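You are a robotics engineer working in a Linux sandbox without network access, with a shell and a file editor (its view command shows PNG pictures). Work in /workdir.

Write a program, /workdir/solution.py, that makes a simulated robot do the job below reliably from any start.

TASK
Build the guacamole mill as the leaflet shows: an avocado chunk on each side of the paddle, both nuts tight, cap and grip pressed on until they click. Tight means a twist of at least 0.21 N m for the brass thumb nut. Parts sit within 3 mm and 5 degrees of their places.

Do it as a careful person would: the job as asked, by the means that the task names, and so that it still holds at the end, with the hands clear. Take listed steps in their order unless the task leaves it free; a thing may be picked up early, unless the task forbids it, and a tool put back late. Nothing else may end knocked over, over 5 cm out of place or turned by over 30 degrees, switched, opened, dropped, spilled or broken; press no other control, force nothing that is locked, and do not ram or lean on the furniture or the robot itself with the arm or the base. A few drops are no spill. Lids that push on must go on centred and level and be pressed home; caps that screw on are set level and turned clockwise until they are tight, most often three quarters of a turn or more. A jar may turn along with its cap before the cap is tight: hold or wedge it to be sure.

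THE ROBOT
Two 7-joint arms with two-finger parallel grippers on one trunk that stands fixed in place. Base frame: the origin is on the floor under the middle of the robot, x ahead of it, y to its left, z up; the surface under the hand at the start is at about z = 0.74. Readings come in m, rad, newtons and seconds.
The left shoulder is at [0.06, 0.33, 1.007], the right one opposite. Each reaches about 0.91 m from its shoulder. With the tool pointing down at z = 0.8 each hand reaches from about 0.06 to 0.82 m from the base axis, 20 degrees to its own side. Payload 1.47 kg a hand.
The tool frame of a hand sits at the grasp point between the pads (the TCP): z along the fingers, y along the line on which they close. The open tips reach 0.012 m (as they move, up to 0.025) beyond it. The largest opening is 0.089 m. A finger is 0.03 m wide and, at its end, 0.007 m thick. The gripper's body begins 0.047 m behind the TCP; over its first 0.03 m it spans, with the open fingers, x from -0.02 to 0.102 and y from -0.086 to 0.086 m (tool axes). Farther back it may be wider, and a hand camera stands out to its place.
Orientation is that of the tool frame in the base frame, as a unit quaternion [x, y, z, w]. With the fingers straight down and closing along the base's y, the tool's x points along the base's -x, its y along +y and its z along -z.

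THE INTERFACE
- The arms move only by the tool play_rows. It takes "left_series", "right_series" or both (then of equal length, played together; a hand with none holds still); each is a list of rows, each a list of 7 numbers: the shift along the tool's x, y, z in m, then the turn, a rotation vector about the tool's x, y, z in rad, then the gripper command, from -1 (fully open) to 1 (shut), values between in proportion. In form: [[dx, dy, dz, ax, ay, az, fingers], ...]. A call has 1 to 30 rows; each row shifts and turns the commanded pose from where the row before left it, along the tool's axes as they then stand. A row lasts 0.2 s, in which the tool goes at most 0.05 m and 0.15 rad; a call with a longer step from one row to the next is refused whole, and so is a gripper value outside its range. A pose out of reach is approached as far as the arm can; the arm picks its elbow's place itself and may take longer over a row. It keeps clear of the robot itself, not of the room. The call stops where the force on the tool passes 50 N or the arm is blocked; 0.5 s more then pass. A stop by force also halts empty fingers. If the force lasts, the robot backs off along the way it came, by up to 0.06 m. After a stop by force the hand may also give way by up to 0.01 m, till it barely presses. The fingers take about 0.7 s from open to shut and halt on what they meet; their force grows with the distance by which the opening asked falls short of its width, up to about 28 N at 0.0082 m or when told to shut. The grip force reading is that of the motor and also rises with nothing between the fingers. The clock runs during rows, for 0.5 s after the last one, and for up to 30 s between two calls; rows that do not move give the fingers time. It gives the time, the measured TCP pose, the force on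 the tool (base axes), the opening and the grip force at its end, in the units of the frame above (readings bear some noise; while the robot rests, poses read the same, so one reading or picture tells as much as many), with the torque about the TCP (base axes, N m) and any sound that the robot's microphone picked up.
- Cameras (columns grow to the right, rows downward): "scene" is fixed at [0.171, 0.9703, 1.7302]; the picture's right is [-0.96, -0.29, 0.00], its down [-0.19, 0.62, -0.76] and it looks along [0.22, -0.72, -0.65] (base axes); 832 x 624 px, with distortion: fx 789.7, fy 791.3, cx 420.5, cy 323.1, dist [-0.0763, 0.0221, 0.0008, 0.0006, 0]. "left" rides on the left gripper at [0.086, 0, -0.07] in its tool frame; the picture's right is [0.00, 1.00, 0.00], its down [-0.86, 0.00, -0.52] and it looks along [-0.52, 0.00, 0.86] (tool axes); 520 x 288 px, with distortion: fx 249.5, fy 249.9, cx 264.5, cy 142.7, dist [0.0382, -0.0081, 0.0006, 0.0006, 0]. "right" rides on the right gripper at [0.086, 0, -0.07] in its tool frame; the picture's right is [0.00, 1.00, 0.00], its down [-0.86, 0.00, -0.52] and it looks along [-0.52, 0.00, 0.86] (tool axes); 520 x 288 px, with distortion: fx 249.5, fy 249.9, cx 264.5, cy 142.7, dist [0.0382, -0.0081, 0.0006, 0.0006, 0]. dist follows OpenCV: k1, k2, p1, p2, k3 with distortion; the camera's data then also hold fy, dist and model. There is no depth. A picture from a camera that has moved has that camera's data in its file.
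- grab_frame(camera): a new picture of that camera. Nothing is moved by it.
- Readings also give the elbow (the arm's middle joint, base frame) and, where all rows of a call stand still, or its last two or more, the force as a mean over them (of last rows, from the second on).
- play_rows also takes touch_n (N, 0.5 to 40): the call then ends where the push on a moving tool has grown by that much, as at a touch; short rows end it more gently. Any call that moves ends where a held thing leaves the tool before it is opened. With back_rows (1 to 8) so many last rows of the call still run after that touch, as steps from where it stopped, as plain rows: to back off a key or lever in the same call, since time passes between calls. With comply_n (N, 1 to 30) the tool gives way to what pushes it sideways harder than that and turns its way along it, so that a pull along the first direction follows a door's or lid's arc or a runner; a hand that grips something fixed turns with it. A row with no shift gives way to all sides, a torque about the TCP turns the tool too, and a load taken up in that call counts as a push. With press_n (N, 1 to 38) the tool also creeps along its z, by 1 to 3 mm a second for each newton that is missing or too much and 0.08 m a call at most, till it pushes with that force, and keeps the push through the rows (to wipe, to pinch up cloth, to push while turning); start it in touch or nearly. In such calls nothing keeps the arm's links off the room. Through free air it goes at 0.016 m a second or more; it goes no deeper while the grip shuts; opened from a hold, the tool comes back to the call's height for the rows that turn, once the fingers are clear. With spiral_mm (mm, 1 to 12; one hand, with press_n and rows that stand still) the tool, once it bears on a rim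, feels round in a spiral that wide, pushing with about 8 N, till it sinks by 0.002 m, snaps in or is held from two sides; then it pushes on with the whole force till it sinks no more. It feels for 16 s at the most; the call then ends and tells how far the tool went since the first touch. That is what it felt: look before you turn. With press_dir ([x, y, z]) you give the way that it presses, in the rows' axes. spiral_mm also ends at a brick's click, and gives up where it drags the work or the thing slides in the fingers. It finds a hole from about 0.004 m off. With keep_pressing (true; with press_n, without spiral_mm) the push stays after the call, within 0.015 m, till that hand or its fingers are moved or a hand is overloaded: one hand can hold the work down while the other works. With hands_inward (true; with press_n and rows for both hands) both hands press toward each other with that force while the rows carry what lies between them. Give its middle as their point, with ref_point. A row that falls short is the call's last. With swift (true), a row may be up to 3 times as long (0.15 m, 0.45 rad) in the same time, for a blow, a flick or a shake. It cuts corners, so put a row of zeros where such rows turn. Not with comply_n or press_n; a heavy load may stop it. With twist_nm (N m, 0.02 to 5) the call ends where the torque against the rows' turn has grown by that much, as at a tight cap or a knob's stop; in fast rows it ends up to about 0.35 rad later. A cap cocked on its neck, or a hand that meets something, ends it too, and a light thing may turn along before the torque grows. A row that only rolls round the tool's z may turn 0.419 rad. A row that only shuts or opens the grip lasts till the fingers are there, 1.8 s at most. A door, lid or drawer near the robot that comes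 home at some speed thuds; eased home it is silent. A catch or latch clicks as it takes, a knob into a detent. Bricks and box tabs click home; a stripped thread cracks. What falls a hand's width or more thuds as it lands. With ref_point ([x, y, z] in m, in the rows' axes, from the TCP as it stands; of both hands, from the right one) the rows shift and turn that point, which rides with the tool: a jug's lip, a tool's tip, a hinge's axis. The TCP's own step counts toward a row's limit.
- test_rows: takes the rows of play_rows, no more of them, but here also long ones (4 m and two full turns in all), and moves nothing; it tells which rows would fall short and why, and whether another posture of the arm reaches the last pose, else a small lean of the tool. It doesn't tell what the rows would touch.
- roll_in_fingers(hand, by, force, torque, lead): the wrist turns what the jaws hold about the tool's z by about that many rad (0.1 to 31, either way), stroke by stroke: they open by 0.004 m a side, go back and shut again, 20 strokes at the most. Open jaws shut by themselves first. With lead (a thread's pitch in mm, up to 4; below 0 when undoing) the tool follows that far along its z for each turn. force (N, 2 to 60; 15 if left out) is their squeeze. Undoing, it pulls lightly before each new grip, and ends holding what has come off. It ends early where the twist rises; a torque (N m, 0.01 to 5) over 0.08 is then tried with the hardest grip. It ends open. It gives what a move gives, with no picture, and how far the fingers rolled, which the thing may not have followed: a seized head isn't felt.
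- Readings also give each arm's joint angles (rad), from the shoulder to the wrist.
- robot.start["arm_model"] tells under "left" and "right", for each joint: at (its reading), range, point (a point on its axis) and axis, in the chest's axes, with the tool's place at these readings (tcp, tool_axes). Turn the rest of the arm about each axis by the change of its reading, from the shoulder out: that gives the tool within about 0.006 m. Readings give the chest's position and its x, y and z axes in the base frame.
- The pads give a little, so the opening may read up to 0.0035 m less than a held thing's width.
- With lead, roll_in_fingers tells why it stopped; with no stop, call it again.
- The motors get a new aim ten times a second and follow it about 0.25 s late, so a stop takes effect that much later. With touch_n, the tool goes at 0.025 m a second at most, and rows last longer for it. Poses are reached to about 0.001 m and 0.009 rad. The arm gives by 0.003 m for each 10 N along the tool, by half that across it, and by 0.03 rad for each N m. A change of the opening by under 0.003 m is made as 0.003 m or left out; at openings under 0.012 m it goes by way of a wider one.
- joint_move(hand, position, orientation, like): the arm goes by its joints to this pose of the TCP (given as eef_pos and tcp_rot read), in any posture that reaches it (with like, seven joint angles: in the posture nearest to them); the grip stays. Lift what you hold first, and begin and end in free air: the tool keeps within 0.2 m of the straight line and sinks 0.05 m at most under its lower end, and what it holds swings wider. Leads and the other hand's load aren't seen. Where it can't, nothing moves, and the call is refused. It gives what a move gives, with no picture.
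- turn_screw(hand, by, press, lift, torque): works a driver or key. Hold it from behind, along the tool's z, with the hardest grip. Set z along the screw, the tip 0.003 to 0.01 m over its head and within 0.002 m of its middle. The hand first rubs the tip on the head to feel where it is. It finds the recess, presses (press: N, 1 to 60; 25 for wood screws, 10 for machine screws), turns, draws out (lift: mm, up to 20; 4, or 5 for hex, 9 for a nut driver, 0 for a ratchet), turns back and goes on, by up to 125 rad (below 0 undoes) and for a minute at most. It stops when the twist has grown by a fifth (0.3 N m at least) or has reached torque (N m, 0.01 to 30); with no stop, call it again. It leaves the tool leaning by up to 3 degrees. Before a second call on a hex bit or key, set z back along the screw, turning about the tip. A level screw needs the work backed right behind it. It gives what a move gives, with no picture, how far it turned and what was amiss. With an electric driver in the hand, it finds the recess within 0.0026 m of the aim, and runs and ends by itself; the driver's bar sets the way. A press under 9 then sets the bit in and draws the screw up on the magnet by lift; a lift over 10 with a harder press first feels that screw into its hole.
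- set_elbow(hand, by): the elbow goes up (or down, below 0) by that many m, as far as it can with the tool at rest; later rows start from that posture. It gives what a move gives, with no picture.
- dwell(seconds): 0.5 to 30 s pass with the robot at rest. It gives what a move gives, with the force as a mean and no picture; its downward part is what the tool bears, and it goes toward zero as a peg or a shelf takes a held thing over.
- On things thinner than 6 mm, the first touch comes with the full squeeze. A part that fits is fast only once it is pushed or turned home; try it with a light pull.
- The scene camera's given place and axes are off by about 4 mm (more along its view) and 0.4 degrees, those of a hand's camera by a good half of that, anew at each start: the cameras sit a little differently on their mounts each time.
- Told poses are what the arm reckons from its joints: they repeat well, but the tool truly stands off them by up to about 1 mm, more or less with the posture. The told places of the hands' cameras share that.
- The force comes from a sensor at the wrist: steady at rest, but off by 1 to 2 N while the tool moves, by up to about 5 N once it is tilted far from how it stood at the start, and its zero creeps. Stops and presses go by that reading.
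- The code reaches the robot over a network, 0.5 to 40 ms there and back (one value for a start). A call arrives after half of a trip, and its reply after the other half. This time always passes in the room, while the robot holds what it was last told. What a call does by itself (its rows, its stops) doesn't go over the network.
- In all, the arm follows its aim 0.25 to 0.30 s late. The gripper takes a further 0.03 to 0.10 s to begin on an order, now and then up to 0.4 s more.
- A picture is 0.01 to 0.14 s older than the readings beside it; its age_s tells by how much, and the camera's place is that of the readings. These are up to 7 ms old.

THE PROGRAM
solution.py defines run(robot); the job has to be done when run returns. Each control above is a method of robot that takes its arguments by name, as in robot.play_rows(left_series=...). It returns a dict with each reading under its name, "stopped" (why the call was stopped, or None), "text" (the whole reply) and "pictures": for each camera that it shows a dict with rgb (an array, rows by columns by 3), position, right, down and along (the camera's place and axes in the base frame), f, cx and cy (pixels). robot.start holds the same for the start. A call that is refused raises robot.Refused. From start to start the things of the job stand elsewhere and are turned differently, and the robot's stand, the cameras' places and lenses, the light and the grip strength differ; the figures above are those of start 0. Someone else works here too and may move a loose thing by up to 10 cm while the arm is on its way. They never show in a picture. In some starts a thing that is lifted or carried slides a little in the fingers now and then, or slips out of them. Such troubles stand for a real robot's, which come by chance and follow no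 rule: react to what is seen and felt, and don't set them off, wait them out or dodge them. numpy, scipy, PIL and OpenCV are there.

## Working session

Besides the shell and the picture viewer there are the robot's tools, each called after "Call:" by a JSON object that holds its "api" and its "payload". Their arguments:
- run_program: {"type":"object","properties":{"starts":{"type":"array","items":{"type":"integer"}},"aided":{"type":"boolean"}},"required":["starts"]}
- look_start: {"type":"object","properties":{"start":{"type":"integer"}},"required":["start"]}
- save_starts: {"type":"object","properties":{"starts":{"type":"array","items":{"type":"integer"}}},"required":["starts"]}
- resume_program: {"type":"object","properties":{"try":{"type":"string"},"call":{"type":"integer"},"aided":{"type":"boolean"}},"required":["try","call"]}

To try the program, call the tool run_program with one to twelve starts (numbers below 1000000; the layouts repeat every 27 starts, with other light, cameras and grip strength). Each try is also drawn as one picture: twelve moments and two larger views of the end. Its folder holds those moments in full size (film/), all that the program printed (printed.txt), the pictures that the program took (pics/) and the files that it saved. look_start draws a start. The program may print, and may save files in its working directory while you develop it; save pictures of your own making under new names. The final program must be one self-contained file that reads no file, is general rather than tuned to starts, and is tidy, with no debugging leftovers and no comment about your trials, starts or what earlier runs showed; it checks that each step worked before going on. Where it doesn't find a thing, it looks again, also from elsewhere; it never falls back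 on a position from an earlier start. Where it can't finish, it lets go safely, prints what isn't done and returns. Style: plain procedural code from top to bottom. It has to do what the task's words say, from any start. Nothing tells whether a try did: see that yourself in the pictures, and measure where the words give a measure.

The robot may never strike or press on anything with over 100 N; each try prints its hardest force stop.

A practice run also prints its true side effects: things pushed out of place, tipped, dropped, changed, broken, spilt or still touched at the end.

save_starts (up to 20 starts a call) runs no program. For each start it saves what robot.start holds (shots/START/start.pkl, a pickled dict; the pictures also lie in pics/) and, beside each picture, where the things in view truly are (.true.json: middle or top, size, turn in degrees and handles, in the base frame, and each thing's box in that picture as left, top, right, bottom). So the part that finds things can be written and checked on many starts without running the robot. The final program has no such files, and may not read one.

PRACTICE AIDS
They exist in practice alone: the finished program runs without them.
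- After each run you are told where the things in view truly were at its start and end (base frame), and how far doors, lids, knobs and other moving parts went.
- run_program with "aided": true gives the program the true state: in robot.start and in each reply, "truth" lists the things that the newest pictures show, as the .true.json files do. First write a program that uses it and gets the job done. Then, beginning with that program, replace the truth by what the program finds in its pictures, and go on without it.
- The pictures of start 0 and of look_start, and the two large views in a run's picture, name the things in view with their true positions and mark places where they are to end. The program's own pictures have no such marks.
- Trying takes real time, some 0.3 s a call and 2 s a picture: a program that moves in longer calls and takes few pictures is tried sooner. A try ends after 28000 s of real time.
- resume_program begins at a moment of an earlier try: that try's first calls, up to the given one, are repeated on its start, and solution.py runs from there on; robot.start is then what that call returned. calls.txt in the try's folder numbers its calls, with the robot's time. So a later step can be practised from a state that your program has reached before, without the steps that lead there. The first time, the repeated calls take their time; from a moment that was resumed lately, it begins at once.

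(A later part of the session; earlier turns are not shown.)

```bash
cd /workdir; wc -l dev/*.py; cat dev/10_head.py dev/20_camera.py dev/30_arms.py dev/40_parts.py
```

```text
   100 dev/10_head.py
   123 dev/20_camera.py
   155 dev/30_arms.py
   116 dev/40_parts.py
   291 dev/50_seeing.py
   175 dev/60_routes.py
   102 dev/62_survey.py
   106 dev/64_grips.py
   135 dev/66_seats.py
   518 dev/70_steps.py
   154 dev/75_job.py
    29 dev/bench.py
    42 dev/dbg.py
    15 dev/e1.py
    52 dev/e2.py
    16 dev/e3.py
    18 dev/e4.py
    32 dev/e5.py
    80 dev/fingers.py
    16 dev/geo.py
    40 dev/kin.py
    43 dev/lib0.py
    27 dev/lib1.py
    11 dev/mont.py
    12 dev/moved.py
    39 dev/plantest.py
     2 dev/sub.py
    29 dev/t1.py
    21 dev/t2.py
    21 dev/t3.py
   125 dev/tool.py
    10 dev/z.py
  2655 total
"""Builds the guacamole mill in the leaflet's order, by sight and by touch."""

import collections
import functools

import cv2
import numpy as np
from scipy.spatial import ConvexHull, cKDTree
from scipy.spatial.transform import Rotation

MM = 0.001
X, Y, Z = np.eye(3)
HANDS = ('right', 'left')
SHOULDERS = {'right': (0.06, -0.33), 'left': (0.06, 0.33)}
STATE = {}


class Setback(Exception):
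    """A step did not go as planned."""


# ---------------------------------------------------------------- geometry

def unit(v):
    return np.asarray(v, float) / max(np.linalg.norm(v), 1e-12)


def turn(vector):
    """Rotation matrix of a rotation vector."""
    return cv2.Rodrigues(np.array(vector, float))[0]


def turn_of(matrix):
    """Rotation vector of a rotation matrix."""
    return Rotation.from_matrix(matrix[:3, :3]).as_rotvec()


def frame(place=(0, 0, 0), axes=None):
    pose = np.eye(4)
    pose[:3, 3] = place
    if axes is not None:
        pose[:3, :3] = axes
    return pose


def inverse(pose):
    return np.linalg.inv(pose)


def apply(pose, points):
    return np.asarray(points, float) @ pose[:3, :3].T + pose[:3, 3]


def shifted(pose, by):
    return frame(pose[:3, 3] + by, pose[:3, :3])


def swing(start, end):
    """The smallest rotation that takes one direction to another."""
    start, end = unit(start), unit(end)
    axis = np.cross(start, end)
    if np.linalg.norm(axis) < 1e-9:
        axis = np.cross(start, X if abs(start[0]) < 0.9 else Y)
    return turn(unit(axis) * np.arccos(np.clip(start @ end, -1, 1)))


def lean_of(pose):
    """Angle between a thing's own z and the vertical, in degrees."""
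    return np.degrees(np.arccos(np.clip(pose[2, 2], -1, 1)))


def heading_of(pose):
    level = swing(pose[:3, 2], Z) @ pose[:3, :3]
    return np.arctan2(level[1, 0], level[0, 0])


def wrap(angle, period=2 * np.pi):
    return (angle + period / 2) % period - period / 2


def circle(radius, z, x=0.0, y=0.0):
    count = int(np.clip(1300 * radius, 16, 72))
    angle = (np.arange(count) + 0.5) * 2 * np.pi / count
    return np.c_[x + radius * np.cos(angle), y + radius * np.sin(angle), np.full(count, float(z))]


def lathe(*profile, x=0.0, y=0.0):
    """Points on a turned shape, from (radius, height) pairs; all in mm."""
    rings = [np.linspace(a, b, int(np.hypot(*np.subtract(a, b)) / 5) + 2) for a, b in zip(profile, profile[1:])]
    return np.vstack([circle(radius * MM, z * MM, x * MM, y * MM) for radius, z in np.vstack(rings or profile)])


def slab(width, length, low, high, corner=0.0, y=0.0, spacing=5):
    """Points in a plate with rounded corners and its length along y; all in mm."""
    grid = np.meshgrid(*[np.linspace(a, b, int((b - a) / spacing) + 2) for a, b in
                         ((-width / 2, width / 2), (-length / 2, length / 2), (low, high))])
    points = np.stack(grid, -1).reshape(-1, 3)
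    beyond = points - np.clip(points, *np.outer([-1, 1], [width / 2 - corner, length / 2 - corner, np.inf]))
    points -= beyond * np.maximum(0, 1 - corner / (np.linalg.norm(beyond, axis=1)[:, None] + 1e-9))
    return (points + Y * y) * MM

# ---------------------------------------------------------------- the hand cameras

CAMERA_DIP = 0.5435
CAMERA_MOUNT = frame([0.086, 0, -0.07], turn(-Y * CAMERA_DIP) @ turn(Z * np.pi / 2))
FULL_OPENING = 0.089
# Straight stretches of the outline of one fully open finger, in the tool's axes.
FINGER_EDGES = MM * np.array([
    [[15.0, -51.6, 11.54], [15.0, -47.6, 11.54]], [[9.0, -44.4, 11.15], [-11.0, -44.4, 11.09]],
    [[-13.88, -44.4, 7.0], [-13.99, -44.4, -12.0]], [[15.0, -52.3, -1.0], [15.0, -52.3, 8.0]],
    [[15.0, -53.28, -22.0], [15.0, -53.23, -8.0]]])


def tip_reach(opening):
    """How far the finger tips reach beyond the TCP at an opening."""
    return np.sqrt(0.055 ** 2 - (opening / 2 - 0.009) ** 2) - 0.0305


def make_view(hand, picture, opening, mount):
    """A picture freed of its distortion, with the poses of its tool and its camera."""
    lens = np.array([[picture['f'], 0, picture['cx']], [0, picture['fy'], picture['cy']], [0, 0, 1]])
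    maps = cv2.initUndistortRectifyMap(lens, np.array(picture['dist'], float), None, lens,
                                       picture['rgb'].shape[1::-1], cv2.CV_32FC1)
    image = cv2.remap(picture['rgb'].astype(np.float32), *maps, cv2.INTER_CUBIC, borderMode=cv2.BORDER_REPLICATE)
    axes = Rotation.from_matrix(np.array([picture['right'], picture['down'], picture['along']]).T).as_matrix()
    tool = frame(picture['position'], axes) @ inverse(CAMERA_MOUNT)
    return {'image': cv2.GaussianBlur(np.maximum(image, 0), (0, 0), 0.7), 'lens': lens, 'tool': tool,
            'eye': tool @ mount, 'hand': hand, 'opening': opening, 'maps': {}}


def project(view, points):
    local = (np.asarray(points, float) - view['eye'][:3, 3]) @ view['eye'][:3, :3]
    return local[..., :2] / np.maximum(local[..., 2:], 0.01) * np.diag(view['lens'])[:2] + view['lens'][:2, 2]


def rays(view, pixels):
    flat = (np.asarray(pixels, float) - view['lens'][:2, 2]) / np.diag(view['lens'])[:2]
    return np.concatenate([flat, np.ones_like(flat[..., :1])], -1) @ view['eye'][:3, :3].T


def on_level(view, pixels, z):
    """Where the rays of pixels meet the level plane at height z."""
    way = rays(view, pixels)
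    return view['eye'][:3, 3] + way * (z - view['eye'][2, 3]) / np.minimum(way[..., 2:], -1e-6)


def sample(image, pixels):
    pixels = np.asarray(pixels, np.float32)
    return cv2.remap(image, pixels[..., 0], pixels[..., 1], cv2.INTER_LINEAR, borderMode=cv2.BORDER_REPLICATE)


def visible(view, points, margin=1.2 * MM):
    """Which points lie inside the picture and not behind a finger."""
    pixels = project(view, points)
    height, width = view['image'].shape[:2]
    seen = (pixels > 5).all(1) & (pixels < [width - 6, height - 6]).all(1)
    to_tool = inverse(view['tool'])
    eye = apply(to_tool, view['eye'][:3, 3])
    way = apply(to_tool, points) - eye + 1e-9
    for low, high in finger_boxes(view['opening']):
        a, b = (low - margin - eye) / way, (high + margin - eye) / way
        enter, leave = np.minimum(a, b).max(1), np.maximum(a, b).min(1)
        seen &= (enter > leave) | (enter > 1)
    return seen


def finger_boxes(opening):
    """Both fingers as boxes (low corner, high corner) in the tool's axes."""
    half, tip = opening / 2, tip_reach(opening)
    one = np.array([[[-0.015, half, tip - 0.011], [0.015, half + 0.0075, tip]],
                    [[-0.016, half, tip - 0.045], [0.016, half + 0.0135, tip - 0.011]],
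                    [[-0.013, half - 0.001, -0.06], [0.013, half + 0.028, tip - 0.041]]])
    return np.concatenate([one, np.sort(one * [1, -1, 1], axis=1)])


def find_edges(view, pixels, normals, reach, likeness):
    """Along each outward normal: the offset of the edge at which likeness falls, and its strength."""
    steps = np.arange(-reach - 3, reach + 3.01, 0.5)
    line = pixels[:, None] + steps[None, :, None] * normals[:, None]
    colour = sample(view['image'], line)
    slope = np.linalg.norm(colour[:, 3:] - colour[:, :-3], axis=2)
    like = sample(likeness, line)
    fall = np.maximum(like[:, :-7] - like[:, 7:], 0)
    slope, middle = slope[:, 2:-2], steps[:-7] + 1.75
    peak = np.zeros(slope.shape, bool)
    peak[:, 1:-1] = (slope[:, 1:-1] >= slope[:, :-2]) & (slope[:, 1:-1] >= slope[:, 2:])
    score = peak * fall * np.minimum(slope / 10, 1) * np.exp(-0.5 * (middle / (reach + 1)) ** 2)
    best, row = np.clip(score.argmax(1), 1, slope.shape[1] - 2), np.arange(len(pixels))
    before, at, after = slope[row, best - 1], slope[row, best], slope[row, best + 1]
    fine = np.clip((before - after) / (2 * (before - 2 * at + after) - 1e-6), -0.5, 0.5)
    return middle[best] + 0.5 * fine, score[row, best]


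def edge_rows(view, spots, pixels, normals, reach, likeness):
    """For spots on an outline: their place, their edge's offset for a shift along each axis, its offset and strength."""
    slopes = [((project(view, spots + 1e-4 * axis) - pixels) * normals).sum(1) / 1e-4 for axis in np.eye(3)]
    return np.c_[spots, np.transpose(slopes), np.transpose(find_edges(view, pixels, normals, reach, likeness))]


def finger_rows(view, reach):
    """The edge rows of the fully open fingers."""
    ends = apply(view['tool'], np.concatenate([FINGER_EDGES, FINGER_EDGES[:, ::-1] * [1, -1, 1]]))
    spots = np.linspace(ends[:, 0], ends[:, 1], 8).reshape(-1, 3)
    pixels = project(view, spots)
    normals = (project(view, spots + 0.01 * np.tile(ends[:, 1] - ends[:, 0], (8, 1))) - pixels)[:, ::-1] * [1, -1]
    normals /= np.linalg.norm(normals, axis=1)[:, None]
    return edge_rows(view, spots, pixels, normals, reach, -np.log(view['image'].mean(2) + 10))


def effect_on(rows, centre, axes):
    """How the offsets of edge rows change with a shift along some axes and a turn about them."""
    return np.c_[rows[:, 3:6] @ axes, np.cross(rows[:, :3] - centre, rows[:, 3:6]) @ axes]


def robust_step(change, offsets, weights, spread, so_far, reach):
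    """Least squares step that explains the edge offsets, with strays weighed down and a prior."""
    step = np.zeros(len(spread))
    for scale in np.maximum([reach / 2, reach / 4, reach / 8, reach / 8], 0.4):
        weight = weights / (1 + ((offsets - change @ step) / scale) ** 2) ** 1.5 / 0.3 ** 2
        normal = change.T @ (change * weight[:, None]) + np.diag(spread ** -2.0)
        step = np.linalg.solve(normal, change.T @ (weight * offsets) - so_far / spread ** 2)
    return step, offsets - change @ step



# ---------------------------------------------------------------- the arms

def command(name, **arguments):
    """Calls one of the robot's controls and keeps its readings."""
    try:
        reply = getattr(STATE['robot'], name)(**arguments)
    except STATE['robot'].Refused as refusal:
        raise Setback(f'the robot refused a call: {refusal}') from refusal
    STATE['readings'].update(reply)
    STATE['heard'] += reply.get('heard') or ''
    return reply


def reading(hand, name):
    return np.array(STATE['readings'][f'{hand}_{name}'], float)


def tool_pose(hand):
    return frame(reading(hand, 'eef_pos'), Rotation.from_quat(reading(hand, 'tcp_rot')).as_matrix())


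def pointing_down(heading, pitch=0.0):
    """Tool axes with the camera toward a heading; a pitch tips the fingers to the camera's side."""
    return turn(Z * heading) @ np.diag([1.0, -1, -1]) @ turn(Y * pitch)


def arm_frames(hand, angles):
    """For rows of joint angles: the tool's poses, and each joint's point and axis."""
    model = {key: np.array(value, float) for key, value in STATE['robot'].start['arm_model'][hand].items()}
    axes = np.tile(np.eye(3), (len(angles), 1, 1))
    shift = np.tile(np.array(STATE['robot'].start['chest position'], float), (len(angles), 1))
    points, directions = [], []
    for point, axis, change in zip(model['point'], model['axis'], (angles - model['at']).T):
        points.append(axes @ point + shift)
        directions.append(axes @ axis)
        axes = axes @ Rotation.from_rotvec(np.outer(change, unit(axis))).as_matrix()
        shift = points[-1] - axes @ point
    poses = np.tile(np.eye(4), (len(angles), 1, 1))
    poses[:, :3, :3], poses[:, :3, 3] = axes @ model['tool_axes'].T, axes @ model['tcp'] + shift
    return poses, np.stack(points, 1), np.stack(directions, 1)


def postures(hand, goals, near=None):
    """Joint angles, with the elbow up, for many tool poses, and which of them the arm takes with ease."""
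    goals = np.array(goals)
    angles = np.zeros((len(goals), 7)) + ([0, 0, 0, 2, 0, 1.2, 0] if near is None else near)
    if near is None:
        outward = goals[:, :3, 3] - [*SHOULDERS[hand], 0]
        level = goals[:, 2, 2] > -0.1
        angles[level, 4] = 2 * np.sign(np.cross(outward, goals[:, :3, 2])[level, 2]) * (1 if hand == 'right' else -1)
    for count in range(40):
        poses, points, axes = arm_frames(hand, angles)
        twist = Rotation.from_matrix(goals[:, :3, :3] @ poses[:, :3, :3].transpose(0, 2, 1)).as_rotvec()
        miss = np.hstack([goals[:, :3, 3] - poses[:, :3, 3], 0.3 * twist])
        effect = np.concatenate([np.cross(axes, poses[:, None, :3, 3] - points), 0.3 * axes], 2)
        effect[:, 2] = 0
        if count < 6 and near is None:
            effect[:, 4] = 0
        pull = np.linalg.solve(effect.transpose(0, 2, 1) @ effect + 2e-4 * np.eye(6), miss[..., None])
        step = (effect @ pull)[..., 0]
        angles += step / np.maximum(1, np.abs(step / [0.4, 0.4, 1, 0.4, 0.3, 0.4, 1.5]).max(1))[:, None]
        if count > 6 and np.abs(step).max() < 1e-3:
            break
    if near is None:
        angles[:, 6] = wrap(angles[:, 6])
    low, high = np.array([-2.0, -1.8, -3, 0.12, -2.8, -0.5, -3.25]), np.array([2.0, 1.8, 3, 3.1, 2.8, 2.9, 3.25])
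    ease = np.linalg.svd(effect, compute_uv=False)[:, 5]
    good = (np.linalg.norm(miss, axis=1) < MM) & (angles > low).all(1) & (angles < high).all(1)
    return angles, good & (ease > np.where(angles[:, 3] < 0.8, 0.018, 0.028))


def rows_between(start, end, fingers, stride):
    way, spin = end[:3, 3] - start[:3, 3], turn_of(inverse(start) @ end)
    count = int(max(1, np.ceil(np.linalg.norm(way) / stride), np.ceil(np.linalg.norm(spin) / 0.1)))
    return [[*(way / count @ start[:3, :3] @ turn(spin * row / count)).tolist(), *(spin / count).tolist(), fingers]
            for row in range(count)]


def play(hand, rows, **options):
    """Plays rows; returns why they were stopped, or None."""
    for first in range(0, len(rows), 30):
        stopped = command('play_rows', **{f'{hand}_series': rows[first:first + 30]}, **options)['stopped']
        if stopped:
            return stopped
    return None


def note_aim(hand, goal, stopped):
    """Keeps the commanded pose, from which the next rows count."""
    astray = np.linalg.norm(tool_pose(hand)[:3, 3] - goal[:3, 3]) > 0.01
    STATE['aim'][hand] = tool_pose(hand) if stopped or astray else goal


def move(hand, *goals, stride=0.025, **options):
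    """Takes the tool in straight lines through some poses; returns why it was stopped, or None."""
    path = [STATE['aim'][hand], *goals]
    stopped = play(hand, [row for start, end in zip(path, goals)
                          for row in rows_between(start, end, STATE['fingers'][hand], stride)], **options)
    note_aim(hand, goals[-1], stopped)
    return stopped


def go(hand, *goals, **options):
    """A move through free air."""
    stopped = move(hand, *goals, **options)
    if stopped:
        raise Setback(f'the {hand} hand was {stopped}')


def lift(hand, height, stride=0.015):
    go(hand, shifted(STATE['aim'][hand], Z * height), stride=stride)


def stand_still(hand, rows=2, **options):
    """Plays rows that do not move the tool, for what the options do."""
    reply = command('play_rows', **{f'{hand}_series': [[0, 0, 0, 0, 0, 0, STATE['fingers'][hand]]] * rows}, **options)
    STATE['aim'][hand] = tool_pose(hand) if options else STATE['aim'][hand]
    return reply


def set_opening(hand, opening):
    fingers = float(np.clip(1 - 2 * opening / FULL_OPENING, -1, 1))
    if fingers != STATE['fingers'][hand]:
        STATE['fingers'][hand] = fingers
        stand_still(hand, 1)


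def swing_to(hand, goal, angles):
    """Takes the tool to a pose by the arm's joints, or, where that is refused, by rows along the same way."""
    try:
        stopped = command('joint_move', hand=hand, position=goal[:3, 3].tolist(),
                          orientation=Rotation.from_matrix(goal[:3, :3]).as_quat().tolist(),
                          like=np.clip(angles, -2.95, [3.1] * 6 + [2.95]).tolist())['stopped']
        note_aim(hand, goal, stopped)
    except Setback:
        now = reading(hand, 'joint angles')
        path = arm_frames(hand, np.linspace(now, angles, int(np.abs(angles - now).max() / 0.09) + 2))[0]
        stopped = move(hand, *path[1:-1], goal) or STATE['aim'][hand] is not goal and 'short of its goal'
    if stopped:
        raise Setback(f'the {hand} hand was {stopped}')


def look(hand):
    picture = command('grab_frame', camera=hand)['pictures'][hand]
    return make_view(hand, picture, float(reading(hand, 'width')), STATE['mount'][hand])


def get_ready(robot):
    STATE.update(robot=robot, readings=dict(robot.start), aim={}, fingers={}, mount={}, wood={}, parts=[], cradles={},
                 held=None, grip=None, heard='')
    for hand in HANDS:
        STATE['aim'][hand], STATE['fingers'][hand] = tool_pose(hand), -1.0
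        STATE['mount'][hand] = calibrate([make_view(hand, robot.start['pictures'][hand], FULL_OPENING, CAMERA_MOUNT)])


# ---------------------------------------------------------------- the parts

TABLE_TOP, BOARD_TOP = 0.74, 0.752
ROD_Y, ROD_TOP = 0.092, 0.199
# The bench round the mill, in the axes of its base: the board's corners, the table's near edge and the wall.
BOARD_LOW, BOARD_HIGH = np.array([-0.225, -0.43]), np.array([0.105, 0.43])
TABLE_EDGE, WALL = -0.254, -0.575


def corners(points):
    flat = np.ptp(points[:, 2]) == 0
    return points[ConvexHull(points[:, :2] if flat else points).vertices]


def edge(colour, points, inward=False, within=None):
    """An outline to be seen in pictures: a colour ends at a convex piece, or inward at a hole, within a rim."""
    return {'colour': colour, 'points': corners(points), 'inward': inward, 'within': within}


def describe(colour, solids, edges=None, body=None, holes=(), turns=24, flips=False, rests=(), count=1):
    """A kind of part, with its origin under its middle and its z up as it sits in the mill.

    Its main colour shows on some convex solids, less some holes. It looks the same in so many turns about z.
    Rests are the leans in degrees and the levels at which it may be found, besides upright on board or table."""
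    body = np.vstack(solids) if body is None else np.vstack(body)
    return {'colour': colour, 'solids': [corners(solid) for solid in solids], 'body': body, 'turns': turns,
            'edges': edges or [edge(colour, solid) for solid in solids], 'holes': holes, 'flips': flips,
            'rests': (*rests, (0, BOARD_TOP), (0, TABLE_TOP)), 'count': count, 'height': body[:, 2].max(),
            'middle': (np.vstack(solids).min(0) + np.vstack(solids).max(0)) / 2}


def top_face(points):
    return points[points[:, 2] == points[:, 2].max()]


def spacer(colour, length):
    tube = lathe((10, 0), (10, length))
    return describe(colour, [tube], [edge(colour, tube), *[edge('dark', lathe((4.6, z))) for z in (0, length)]],
                    flips=True, rests=LYING, count=2)


LYING, UPTURNED = [(90, BOARD_TOP), (90, TABLE_TOP)], [(180, BOARD_TOP), (180, TABLE_TOP)]
TIPPED, CRADLED = [(11, TABLE_TOP)], [(0, BOARD_TOP + 9 * MM)]
BASE, RODS = slab(150, 230, 0, 22, corner=3, spacing=9), [lathe((4, 22), (4, 199), y=y) for y in (-92, 92)]
LEAFLET = apply(frame(axes=turn(Y * 0.63)), slab(2, 420, 0, 325, spacing=12))
BOWL = lathe((30, 0), (30, 4), (37, 7), (48, 14), (55, 22), (60, 35), (62.5, 56))
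DECK, DECK_HOLE = slab(144, 224, 0, 12, corner=12), lathe((55, 0), (55, 12))
HOPPER, HOPPER_RIM = lathe((53.5, 0), (53.5, 18), (61, 18), (61, 21), (55, 21), (64, 66)), lathe((61.5, 66))
SIEVE, SIEVE_HUB = lathe((50, 0), (50, 3), (0.1, 3)), lathe((11, 3), (11, 19))
BLADES = [slab(3, 94, 0.5, 27.5), lathe((11, 16), (11, 28))]
SHAFT = [lathe((5, 28), (5, 106)), lathe((4, 106), (4, 118)), lathe((2.4, 118), (2.4, 128))]
CHUNK = MM * np.array([[share * np.cos(a) - 14.5, y, share * np.sin(a)] for y in np.linspace(-21, 21, 8)
                       for share in (0, 15, 29 * np.sqrt(1 - ((y - 7) / 50) ** 2)) for a in np.linspace(0, 1.57, 9)])
BRIDGE = slab(30, 220, 0, 14, corner=8, spacing=3)
CRANK, CRANK_PIN = slab(24, 88, 0, 12, corner=8, y=-31, spacing=3), lathe((4, 12), (4, 32), y=-62)
KEYHOLE = top_face(slab(6.2, 8.2, 0, 12))
NUT_HEAD, NUT_COLLAR = lathe((14.7, 5), (14.7, 14)), lathe((8, 0), (8, 5))
KINDS = {
    'base': describe('red', [BASE], [edge('red', slab(150, 230, 1.5, 20, 3)), edge('brass', lathe((40, 24.4))),
                                     *[edge('steel', rod) for rod in RODS]], [BASE, *RODS], turns=2),
    'leaflet': describe('paper', [LEAFLET], turns=1),
    'bowl': describe('blue', [BOWL], body=[BOWL, BOWL * [0.95, 0.95, 1]], rests=TIPPED),
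    'deck': describe('red', [DECK], [edge('lit red', slab(144, 224, 10.4, 10.4, 12)), edge('lit red', top_face(DECK_HOLE), True),
                                     *[edge('lit red', lathe((4.7, 12), y=y), True) for y in (-92, 92)]],
                     [DECK[np.hypot(DECK[:, 0], DECK[:, 1]) > 55 * MM], DECK_HOLE], [DECK_HOLE],
                     turns=2, rests=CRADLED),
    'hopper': describe('grey', [lathe((65.5, 66))],
                       [edge('grey', lathe((64, 66))), edge('grey', HOPPER_RIM, True),
                        edge('grey', lathe((51, 3)), within=HOPPER_RIM), edge('grey', lathe((45, 3)), True, HOPPER_RIM)],
                       [HOPPER, lathe((45, 3), (51, 3), (51, 18), (61.5, 66))], [lathe((60, 66))], rests=TIPPED),
    'sieve': describe('grey', [SIEVE], [edge('grey', SIEVE), edge('brass', SIEVE_HUB), edge('dark', lathe((4.6, 19)))],
                      [SIEVE, SIEVE_HUB], rests=TIPPED),
    'paddle': describe('green', BLADES, [*[edge('green', p) for p in BLADES], *[edge('steel', p) for p in SHAFT]],
                       BLADES + SHAFT, turns=2),
    'bridge': describe('red', [BRIDGE], [edge('lit red', slab(30, 220, 12.4, 12.4, 8)), edge('lit red', lathe((5.5, 14)), True),
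                                         *[edge('lit red', lathe((4.7, 14), y=y), True) for y in (-92, 92)]],
                       turns=2, rests=CRADLED),
    'crank': describe('black', [CRANK], [edge('black', CRANK), edge('lit black', top_face(CRANK)),
                                         edge('dark', KEYHOLE), edge('light', CRANK_PIN)],
                      [CRANK, CRANK_PIN], turns=1, rests=CRADLED),
    'long spacer': spacer('black', 75),
    'short spacer': spacer('green', 60),
    'chunk': describe('avocado', [CHUNK], [edge('yellow', CHUNK)], turns=1, count=2),
    'nut': describe('brass', [NUT_HEAD, NUT_COLLAR],
                    [edge('brass', NUT_HEAD), edge('brass', NUT_COLLAR), *[edge('dark', lathe((4.6, z))) for z in (0, 14)]],
                    rests=[*LYING, *UPTURNED, (30, TABLE_TOP), (55, TABLE_TOP)], count=2),
    'grip': describe('green', [lathe((9, 0), (11.7, 6), (13, 20), (13, 29), (8, 35))], rests=LYING),
    'cap': describe('brass', [lathe((9.4, 0), (9.4, 13), (5.5, 18))], rests=LYING),
    # Not parts, but the spots by which paddle and crank are measured where they have to meet.
    'shaft': describe('light', [lathe((4.8, 106))], count=0),
    'keyhole': describe('dark', [KEYHOLE], count=0),
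}


def off_board(points):
    """How far some points lie beyond the board's edge; before the mill is found, all count as on the board."""
    if 'bench' not in STATE:
        return np.full(np.shape(points)[:-1], -1.0)
    local = apply(inverse(STATE['bench']), points)[..., :2]
    return np.maximum(BOARD_LOW - local, local - BOARD_HIGH).max(-1)


def ground(points):
    """Height of the board or the table under some points."""
    return np.where(off_board(points) < 0, BOARD_TOP, TABLE_TOP)


def middle_of(part):
    return apply(part['pose'], KINDS[part['kind']]['middle'])


def body_of(part):
    return apply(part['pose'], KINDS[part['kind']]['body'])
```

```bash
cd /workdir; cat dev/50_seeing.py
```

```text
# ---------------------------------------------------------------- seeing the parts

def ramp(value, start, end):
    return np.clip((value - start) / (end - start), 0, 1)


def likeness(view, colour):
    """For each pixel, how much it looks like a colour, judged against the wood as that camera last saw it from above."""
    if not view['maps']:
        logs = np.log(cv2.GaussianBlur(view['image'], (0, 0), 0.6) + 6)
        shades = np.stack([logs.mean(2), logs[..., 0] - logs[..., 1], logs[..., 1] - logs[..., 2]])
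        wood = (np.abs(shades[1] - 0.24) < 0.12) & (np.abs(shades[2] - 0.5) < 0.2) & (shades[0] > np.median(shades[0]))
        if wood.mean() > 0.03 and view['eye'][2, 2] < -0.6:
            STATE['wood'][view['hand']] = np.median(shades[:, wood], 1)
        usual = STATE['wood'].get(view['hand'], [np.percentile(shades[0], 80), 0.23, 0.47])
        light, red, yellow = shades - np.float32(usual)[:, None, None]
        ripe = ramp(yellow + red + 0.7 * light, -0.1, 0.1)
        glare = ramp(view['image'][..., 1], 195, 220) * ramp(light, 0.15, 0.3) * ramp(yellow, -0.44, -0.36)
        view['maps'] = {
            'red': ramp(red - 0.6 * yellow, 0.06, 0.2) * ramp(red, -0.04, 0.05) * ramp(light, -1.9, -1.4),
            'green': ramp(red, -0.03, -0.12) * ramp(yellow - 2 * red, 0.15, 0.35) * (1 - ripe),
            'avocado': ramp(red, 0.04, -0.08) * ramp(yellow, 0.15, 0.4) * ripe,
            'brass': np.maximum(ramp(yellow, 0.17, 0.45) * ramp(red, -0.14, -0.04), glare),
            'blue': ramp(yellow + red, -0.45, -0.85),
            'black': ramp(light + 2 * np.minimum(yellow + red, 0), -0.7, -1.15) * ramp(yellow + red, 0.22, 0.05)
            * ramp(yellow + red, -0.95, -0.7) * ramp(red, -0.36, -0.26),
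            'grey': ramp(yellow + red, -0.1, -0.3) * ramp(yellow + red, -0.95, -0.7) * ramp(light, -0.9, -0.5),
            'paper': ramp(yellow + red, -0.1, -0.25) * ramp(light, -1.0, -0.6),
            'steel': ramp(yellow + red + 0.15 * light, 0.0, -0.25),
            'yellow': ramp(yellow, 0.17, 0.5), 'light': ramp(light, -1.0, 0.3), 'dark': ramp(light, -0.7, -2.4)}
        view['maps']['lit red'] = view['maps']['red'] * ramp(light, -1.4, -0.3)
        view['maps']['lit black'] = view['maps']['black'] * ramp(light, -1.8, -0.7)
    return view['maps'][colour]


def outline(view, points):
    """Spots along the outline of a convex piece, their pixels and outward normals, and the outline itself."""
    pixels = project(view, points)
    ring = cv2.convexHull(pixels.astype(np.float32), returnPoints=False)[:, 0]
    edges = pixels[np.roll(ring, -1)] - pixels[ring]
    lengths = np.linalg.norm(edges, axis=1) + 1e-9
    ends = np.cumsum(lengths)
    marks = np.linspace(0, ends[-1], int(np.clip(ends[-1] / 3, 8, 200)), endpoint=False)
    edge = np.searchsorted(ends, marks, 'right')
    back = ((ends[edge] - marks) / lengths[edge])[:, None]
    spots = points[ring[edge]] * back + points[np.roll(ring, -1)[edge]] * (1 - back)
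    normals = edges[edge, ::-1] * [1, -1] / lengths[edge, None]
    return spots, project(view, spots), normals, pixels[ring].astype(np.float32)


def depth_in(ring, pixels):
    """How far some pixels lie inside a convex outline."""
    normals = (np.roll(ring, -1, 0) - ring)[:, ::-1] * [1, -1]
    normals /= np.linalg.norm(normals, axis=1)[:, None] + 1e-9
    return ((ring * normals).sum(1) - pixels @ normals.T).min(1)


def contours(view, kind, pose):
    """The visible stretches of a part's edges: (colour, spots, pixels, normals away from the colour) for each."""
    edges = KINDS[kind]['edges']
    lines = [outline(view, apply(pose, piece['points'])) for piece in edges]
    found = []
    for piece, (spots, pixels, normals, _) in zip(edges, lines):
        seen = visible(view, spots)
        for ring in view.get('hidden', ()):
            seen &= depth_in(ring, pixels) < -2
        if np.ptp(piece['points'][:, 2]) == 0:
            seen &= unit(view['eye'][:3, 3] - spots[0]) @ pose[:3, 2] * (1 if piece['points'][0, 2] else -1) > 0.3
        if piece['within'] is not None:
            seen &= depth_in(outline(view, apply(pose, piece['within']))[3], pixels) > 2
        for other, line in zip(edges, lines):
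            if other is not piece and other['colour'] == piece['colour'] and np.ptp(other['points'][:, 2]) > 0:
                seen &= piece['inward'] | (depth_in(line[3], pixels) < -1)
        if seen.any():
            found.append((piece['colour'], spots[seen], pixels[seen], normals[seen] * (-1 if piece['inward'] else 1)))
    return found


def nudged(pose, centre, axes, change):
    """A pose shifted and turned about a centre, along the given axes."""
    spin = turn(axes @ change[3:6])
    return frame(centre + spin @ (pose[:3, 3] - centre) + axes @ change[:3], spin @ pose[:3, :3])


def part_rows(view, kind, pose, reach):
    """The edge rows of a part, each with a last entry that is 0 on shiny steel and 1 on plain colours."""
    rows = [np.c_[edge_rows(view, *line, reach, likeness(view, colour)), np.full(len(line[0]), colour != 'steel')]
            for colour, *line in contours(view, kind, pose)]
    rows = np.vstack(rows or [np.zeros((0, 9))])
    rows[:, 7] = ramp(rows[:, 7], 0.05, 0.4)
    return rows


def fit(kind, pose, views, shift, tip, axes=np.eye(3), centre=None, reaches=(8, 4, 2)):
    """Lays a part's outline on the edges in some pictures, with the doubt about its place (mm) and turn (degrees).

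    Returns the pose, and the share of its visible outline that lies on edges of its colour."""
    spread = np.r_[np.multiply(shift, MM), np.radians(tip), 0.4] + 1e-6
    centre = apply(pose, KINDS[kind]['middle']) if centre is None else centre
    change, share = np.zeros(7), 0.0
    for reach in reaches:
        now = nudged(pose, centre, axes, change)
        rows = np.vstack([part_rows(view, kind, now, reach) for view in views])
        offsets, strength, plain = rows[:, 6:].T
        if plain.sum() < 8:
            return now, 0.0
        effect = np.c_[effect_on(rows, centre + axes @ change[:3], axes), np.ones(len(rows))]
        weights = strength * (0.3 + 0.7 * plain) * min(0.25, 30 / len(rows))
        step, misses = robust_step(effect, offsets - change[6], weights, spread, change, reach)
        change += step
        share = np.average(strength * (np.abs(misses) < 1.5), weights=plain)
    return nudged(pose, centre, axes, change), share


def calibrate(views, parts=()):
    """The camera's true mount on the tool, from where the open fingers and some level parts show in its pictures."""
    spread = np.r_[1.1 * MM, 1.1 * MM, 2.5 * MM, [0.0035] * 3, 0.3, np.tile([0.004, 0.004, 0.03, 0.4], len(parts))]
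    error = np.zeros(len(spread))
    for reach in (14, 8, 4, 3, 3):
        effects, offsets, weights = [], [], []
        for view in views:
            view['eye'] = view['tool'] @ CAMERA_MOUNT @ frame(error[:3], turn(error[3:6]))
            found = [(finger_rows(view, reach), 6, None)]
            for index, part in enumerate(parts if reach < 5 else ()):
                x, y, spin = error[7 + 4 * index:10 + 4 * index]
                pose = nudged(part['pose'], middle_of(part), np.eye(3), [x, y, 0, 0, 0, spin])
                found.append((part_rows(view, part['kind'], pose, reach), 10 + 4 * index, middle_of(part)))
            for rows, column, centre in found:
                effect = np.zeros((len(rows), len(error)))
                effect[:, :6], effect[:, column] = -effect_on(rows, view['eye'][:3, 3], view['eye'][:3, :3]), 1
                if centre is not None:
                    effect[:, column - 3:column] = effect_on(rows, centre, np.eye(3))[:, [0, 1, 5]]
                effects.append(effect)
                offsets.append(rows[:, 6] - error[column])
                weights.append((rows[:, 7] > 0.2) / len(views) if centre is None else 0.04 * rows[:, 7] * rows[:, 8])
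        error += robust_step(np.vstack(effects), np.hstack(offsets), np.hstack(weights), spread, error, reach)[0]
    return CAMERA_MOUNT @ frame(error[:3], turn(error[3:6]))





def clear_pixels(view):
    """The pixels that look at the table top and not at a finger, the mill or the leaflet."""
    if 'clear' not in view:
        height, width = view['image'].shape[:2]
        mask = np.zeros((height, width), np.uint8)
        mask[4:-4, 4:-4] = 1
        if 'bench' in STATE:
            spots = on_level(view, np.stack(np.meshgrid(np.arange(width), np.arange(height)), -1), TABLE_TOP)
            local = apply(inverse(STATE['bench']), spots)
            mask &= (local[..., 0] > TABLE_EDGE + 3 * MM) & (local[..., 1] > WALL + 10 * MM)
        for low, high in finger_boxes(view['opening']):
            box = np.stack(np.meshgrid(*np.transpose([low - 1.5 * MM, high + 1.5 * MM])), -1).reshape(-1, 3)
            cv2.fillConvexPoly(mask, cv2.convexHull(project(view, apply(view['tool'], box)).astype(np.int32)), 0)
        for part in STATE['parts']:
            if part['placed']:
                for solid in KINDS[part['kind']]['solids'] if part['kind'] == 'base' else [KINDS[part['kind']]['body']]:
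                    cv2.fillConvexPoly(mask, cv2.convexHull(np.int32(project(view, apply(part['pose'], solid)))), 0)
        view['clear'] = mask.astype(np.float32)
    return view['clear']


def silhouette(kind, to_pixels, size):
    """A part's main colour as a mask, and a band beside it."""
    shape = np.zeros(size, np.uint8)
    for value, pieces in ((1, KINDS[kind]['solids']), (0, KINDS[kind]['holes'])):
        for piece in pieces:
            cv2.fillConvexPoly(shape, cv2.convexHull(np.int32(to_pixels(piece) * 16)), value, shift=4)
    return shape, cv2.dilate(shape, np.ones((13, 13))) - cv2.dilate(shape, np.ones((3, 3)))


def cover(kind, pose, views):
    """How well a part's shape covers a patch of its colour and no more, from 0 to 1."""
    scores, weights = [0.0], [0.1]
    for view in views:
        points = apply(pose, np.vstack(KINDS[kind]['solids']))
        pixels = project(view, points)
        low, high = np.int32(np.maximum([pixels.min(0) - 8, pixels.max(0) + 9], 0))
        window = np.s_[low[1]:high[1], low[0]:high[0]]
        clear, like = clear_pixels(view)[window], likeness(view, KINDS[kind]['colour'])[window]
        if clear.any():
            inside, beside = silhouette(kind, lambda piece: project(view, apply(pose, piece)) - low, clear.shape) * clear
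            scores.append((like * inside).sum() / (inside.sum() + 1) - 1.5 * (like * beside).sum() / (beside.sum() + 1))
            weights.append(sample(clear_pixels(view), pixels[None]).mean() ** 2)
    return np.average(scores, weights=weights)


def resting(kind, middle, heading, lean, level):
    """The pose of a part with its middle over a spot and its lowest point on a level."""
    axes = turn(Z * heading) @ turn(Y * np.radians(lean))
    pose = frame(middle - axes @ KINDS[kind]['middle'], axes)
    return shifted(pose, Z * (level - apply(pose, KINDS[kind]['body'])[:, 2].min()))


def is_tipped(pose):
    return 4 < lean_of(pose) < 80


def can_rest(kind, pose):
    """Whether a part could stay so: on the board, on the table, or tipped over the board's edge."""
    points = apply(pose, KINDS[kind]['body'])
    beyond, height = off_board(points), points[:, 2] - BOARD_TOP
    if height.min() > -4 * MM:
        return off_board(apply(pose, KINDS[kind]['middle'])) < 5 * MM
    return beyond[height < -3 * MM].min() > -5 * MM and (not is_tipped(pose) or np.hypot(beyond, height).min() < 6 * MM)


def mosaic(views, colour, z):
    """A colour's likeness on a level plane, as the mean over some pictures, and the spots of its cells."""
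    spots = np.stack(np.meshgrid(np.arange(0.12, 0.92, 0.002), np.arange(-0.76, 0.6, 0.002), [z]), -1)[:, :, 0]
    total, weight = 0, 1e-3
    for view in views:
        pixels = project(view, spots)
        clear = sample(clear_pixels(view), pixels)
        total, weight = total + clear * sample(likeness(view, colour), pixels), weight + clear
    return np.float32(total / weight), spots


def seeds(kind, views, lean):
    """The spots and headings at which the shape of a kind of part, seen from above, matches its colour."""
    poses = [resting(kind, np.zeros(3), heading, lean, BOARD_TOP - 4 * MM)
             for heading in np.arange(0, np.pi, np.pi / 12 if lean or KINDS[kind]['turns'] < 3 else np.pi)]
    like, spots = mosaic(views, KINDS[kind]['colour'], apply(poses[0], KINDS[kind]['middle'])[2])
    half = int(np.ptp(np.vstack(KINDS[kind]['solids']), axis=0).max() / 0.003) + 8
    matches = []
    for pose in poses:
        inside, beside = silhouette(kind, lambda piece: apply(pose, piece)[:, :2] / 0.002 + half, (2 * half + 1,) * 2)
        kernel = np.float32(inside / inside.sum() - 0.8 * beside / beside.sum())
        matches.append(cv2.filter2D(like, -1, kernel, borderType=cv2.BORDER_CONSTANT))
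    best = cv2.GaussianBlur(np.max(matches, 0), (0, 0), 1)
    peaks = np.argwhere((best == cv2.dilate(best, np.ones((13, 13)))) & (best > max(0.15, 0.35 * best.max())))
    return [(spots[row, column], np.argmax([match[row, column] for match in matches]) * np.pi / 12)
            for row, column in sorted(peaks, key=lambda peak: -best[tuple(peak)])[:8]]


def settle(kind, pose, views, shift=8, reaches=(8, 4, 2)):
    """Fits a part that rests on the bench; returns its pose and how well it shows."""
    axes = turn(Z * np.arctan2(pose[1, 2], pose[0, 2]))
    points = apply(pose, KINDS[kind]['body'])
    if is_tipped(pose):
        pose, share = fit(kind, pose, views, (shift, shift, 0.3), (3, 10, 15), axes, points[points[:, 2].argmin()], reaches)
    elif lean_of(pose) > 45:
        pose, share = fit(kind, pose, views, (shift, shift, 0.4), (0.1, 1, 15), axes, None, reaches)
    else:
        pose, share = fit(kind, pose, views, (shift, shift, 0.3), (0.1, 0.1, 10), axes, None, reaches)
    return pose, (share + cover(kind, pose, views)) / 2 - 0.04 * (is_tipped(pose) or lean_of(pose) > 100)


def sightings(kind, views):
    """Where a kind of part seems to be in some pictures, as new parts."""
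    found = []
    for lying in {lean == 90 for lean, _ in KINDS[kind]['rests']}:
        for spot, angle in seeds(kind, views, 90 * lying):
            for lean, level in [rest for rest in KINDS[kind]['rests'] if (rest[0] == 90) == lying]:
                count = 8 if lean % 180 else 1 if KINDS[kind]['turns'] > 2 else 4
                poses = [resting(kind, spot, angle + 2 * np.pi * k / count, lean, level) for k in range(count)]
                scores = [cover(kind, pose, views) if can_rest(kind, pose) else 0 for pose in poses]
                for index in np.argsort(scores)[-2:]:
                    if scores[index] > 0.05:
                        pose, score = settle(kind, poses[index], views)
                        if score > 0.4 and can_rest(kind, pose):
                            found.append({'kind': kind, 'pose': pose, 'score': score, 'placed': False})
    return found


def overlap(part, other):
    apart = np.linalg.norm(middle_of(other) - middle_of(part))
    return apart < 0.017 or apart < 0.15 and min(np.linalg.norm(body_of(one) - middle_of(two), axis=1).min()
                                                 for one, two in ((part, other), (other, part))) < 0.008


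def sort_out(found, known):
    """Of some sightings, the best set in which none overlaps another or a known part and no kind is too many."""
    found = sorted([part for part in found if not any(overlap(part, other) for other in known)], key=lambda part: -part['score'])
    kinds, clash = [part['kind'] for part in found], functools.cache(lambda a, b: overlap(found[a], found[b]))

    def greedy(order):
        taken = []
        for index in order:
            room = KINDS[kinds[index]]['count'] - sum(other['kind'] == kinds[index] for other in known)
            if sum(kinds[other] == kinds[index] for other in taken) < room and not any(clash(index, other) for other in taken):
                taken.append(index)
        return taken

    best = greedy(range(len(found)))
    for first in sorted(kinds.index(kind) for kind in set(kinds)):
        best = max(best, greedy([first, *best, *range(len(found))]), key=lambda taken: sum(found[k]['score'] - 0.3 for k in taken))
    return [found[index] for index in best]
```

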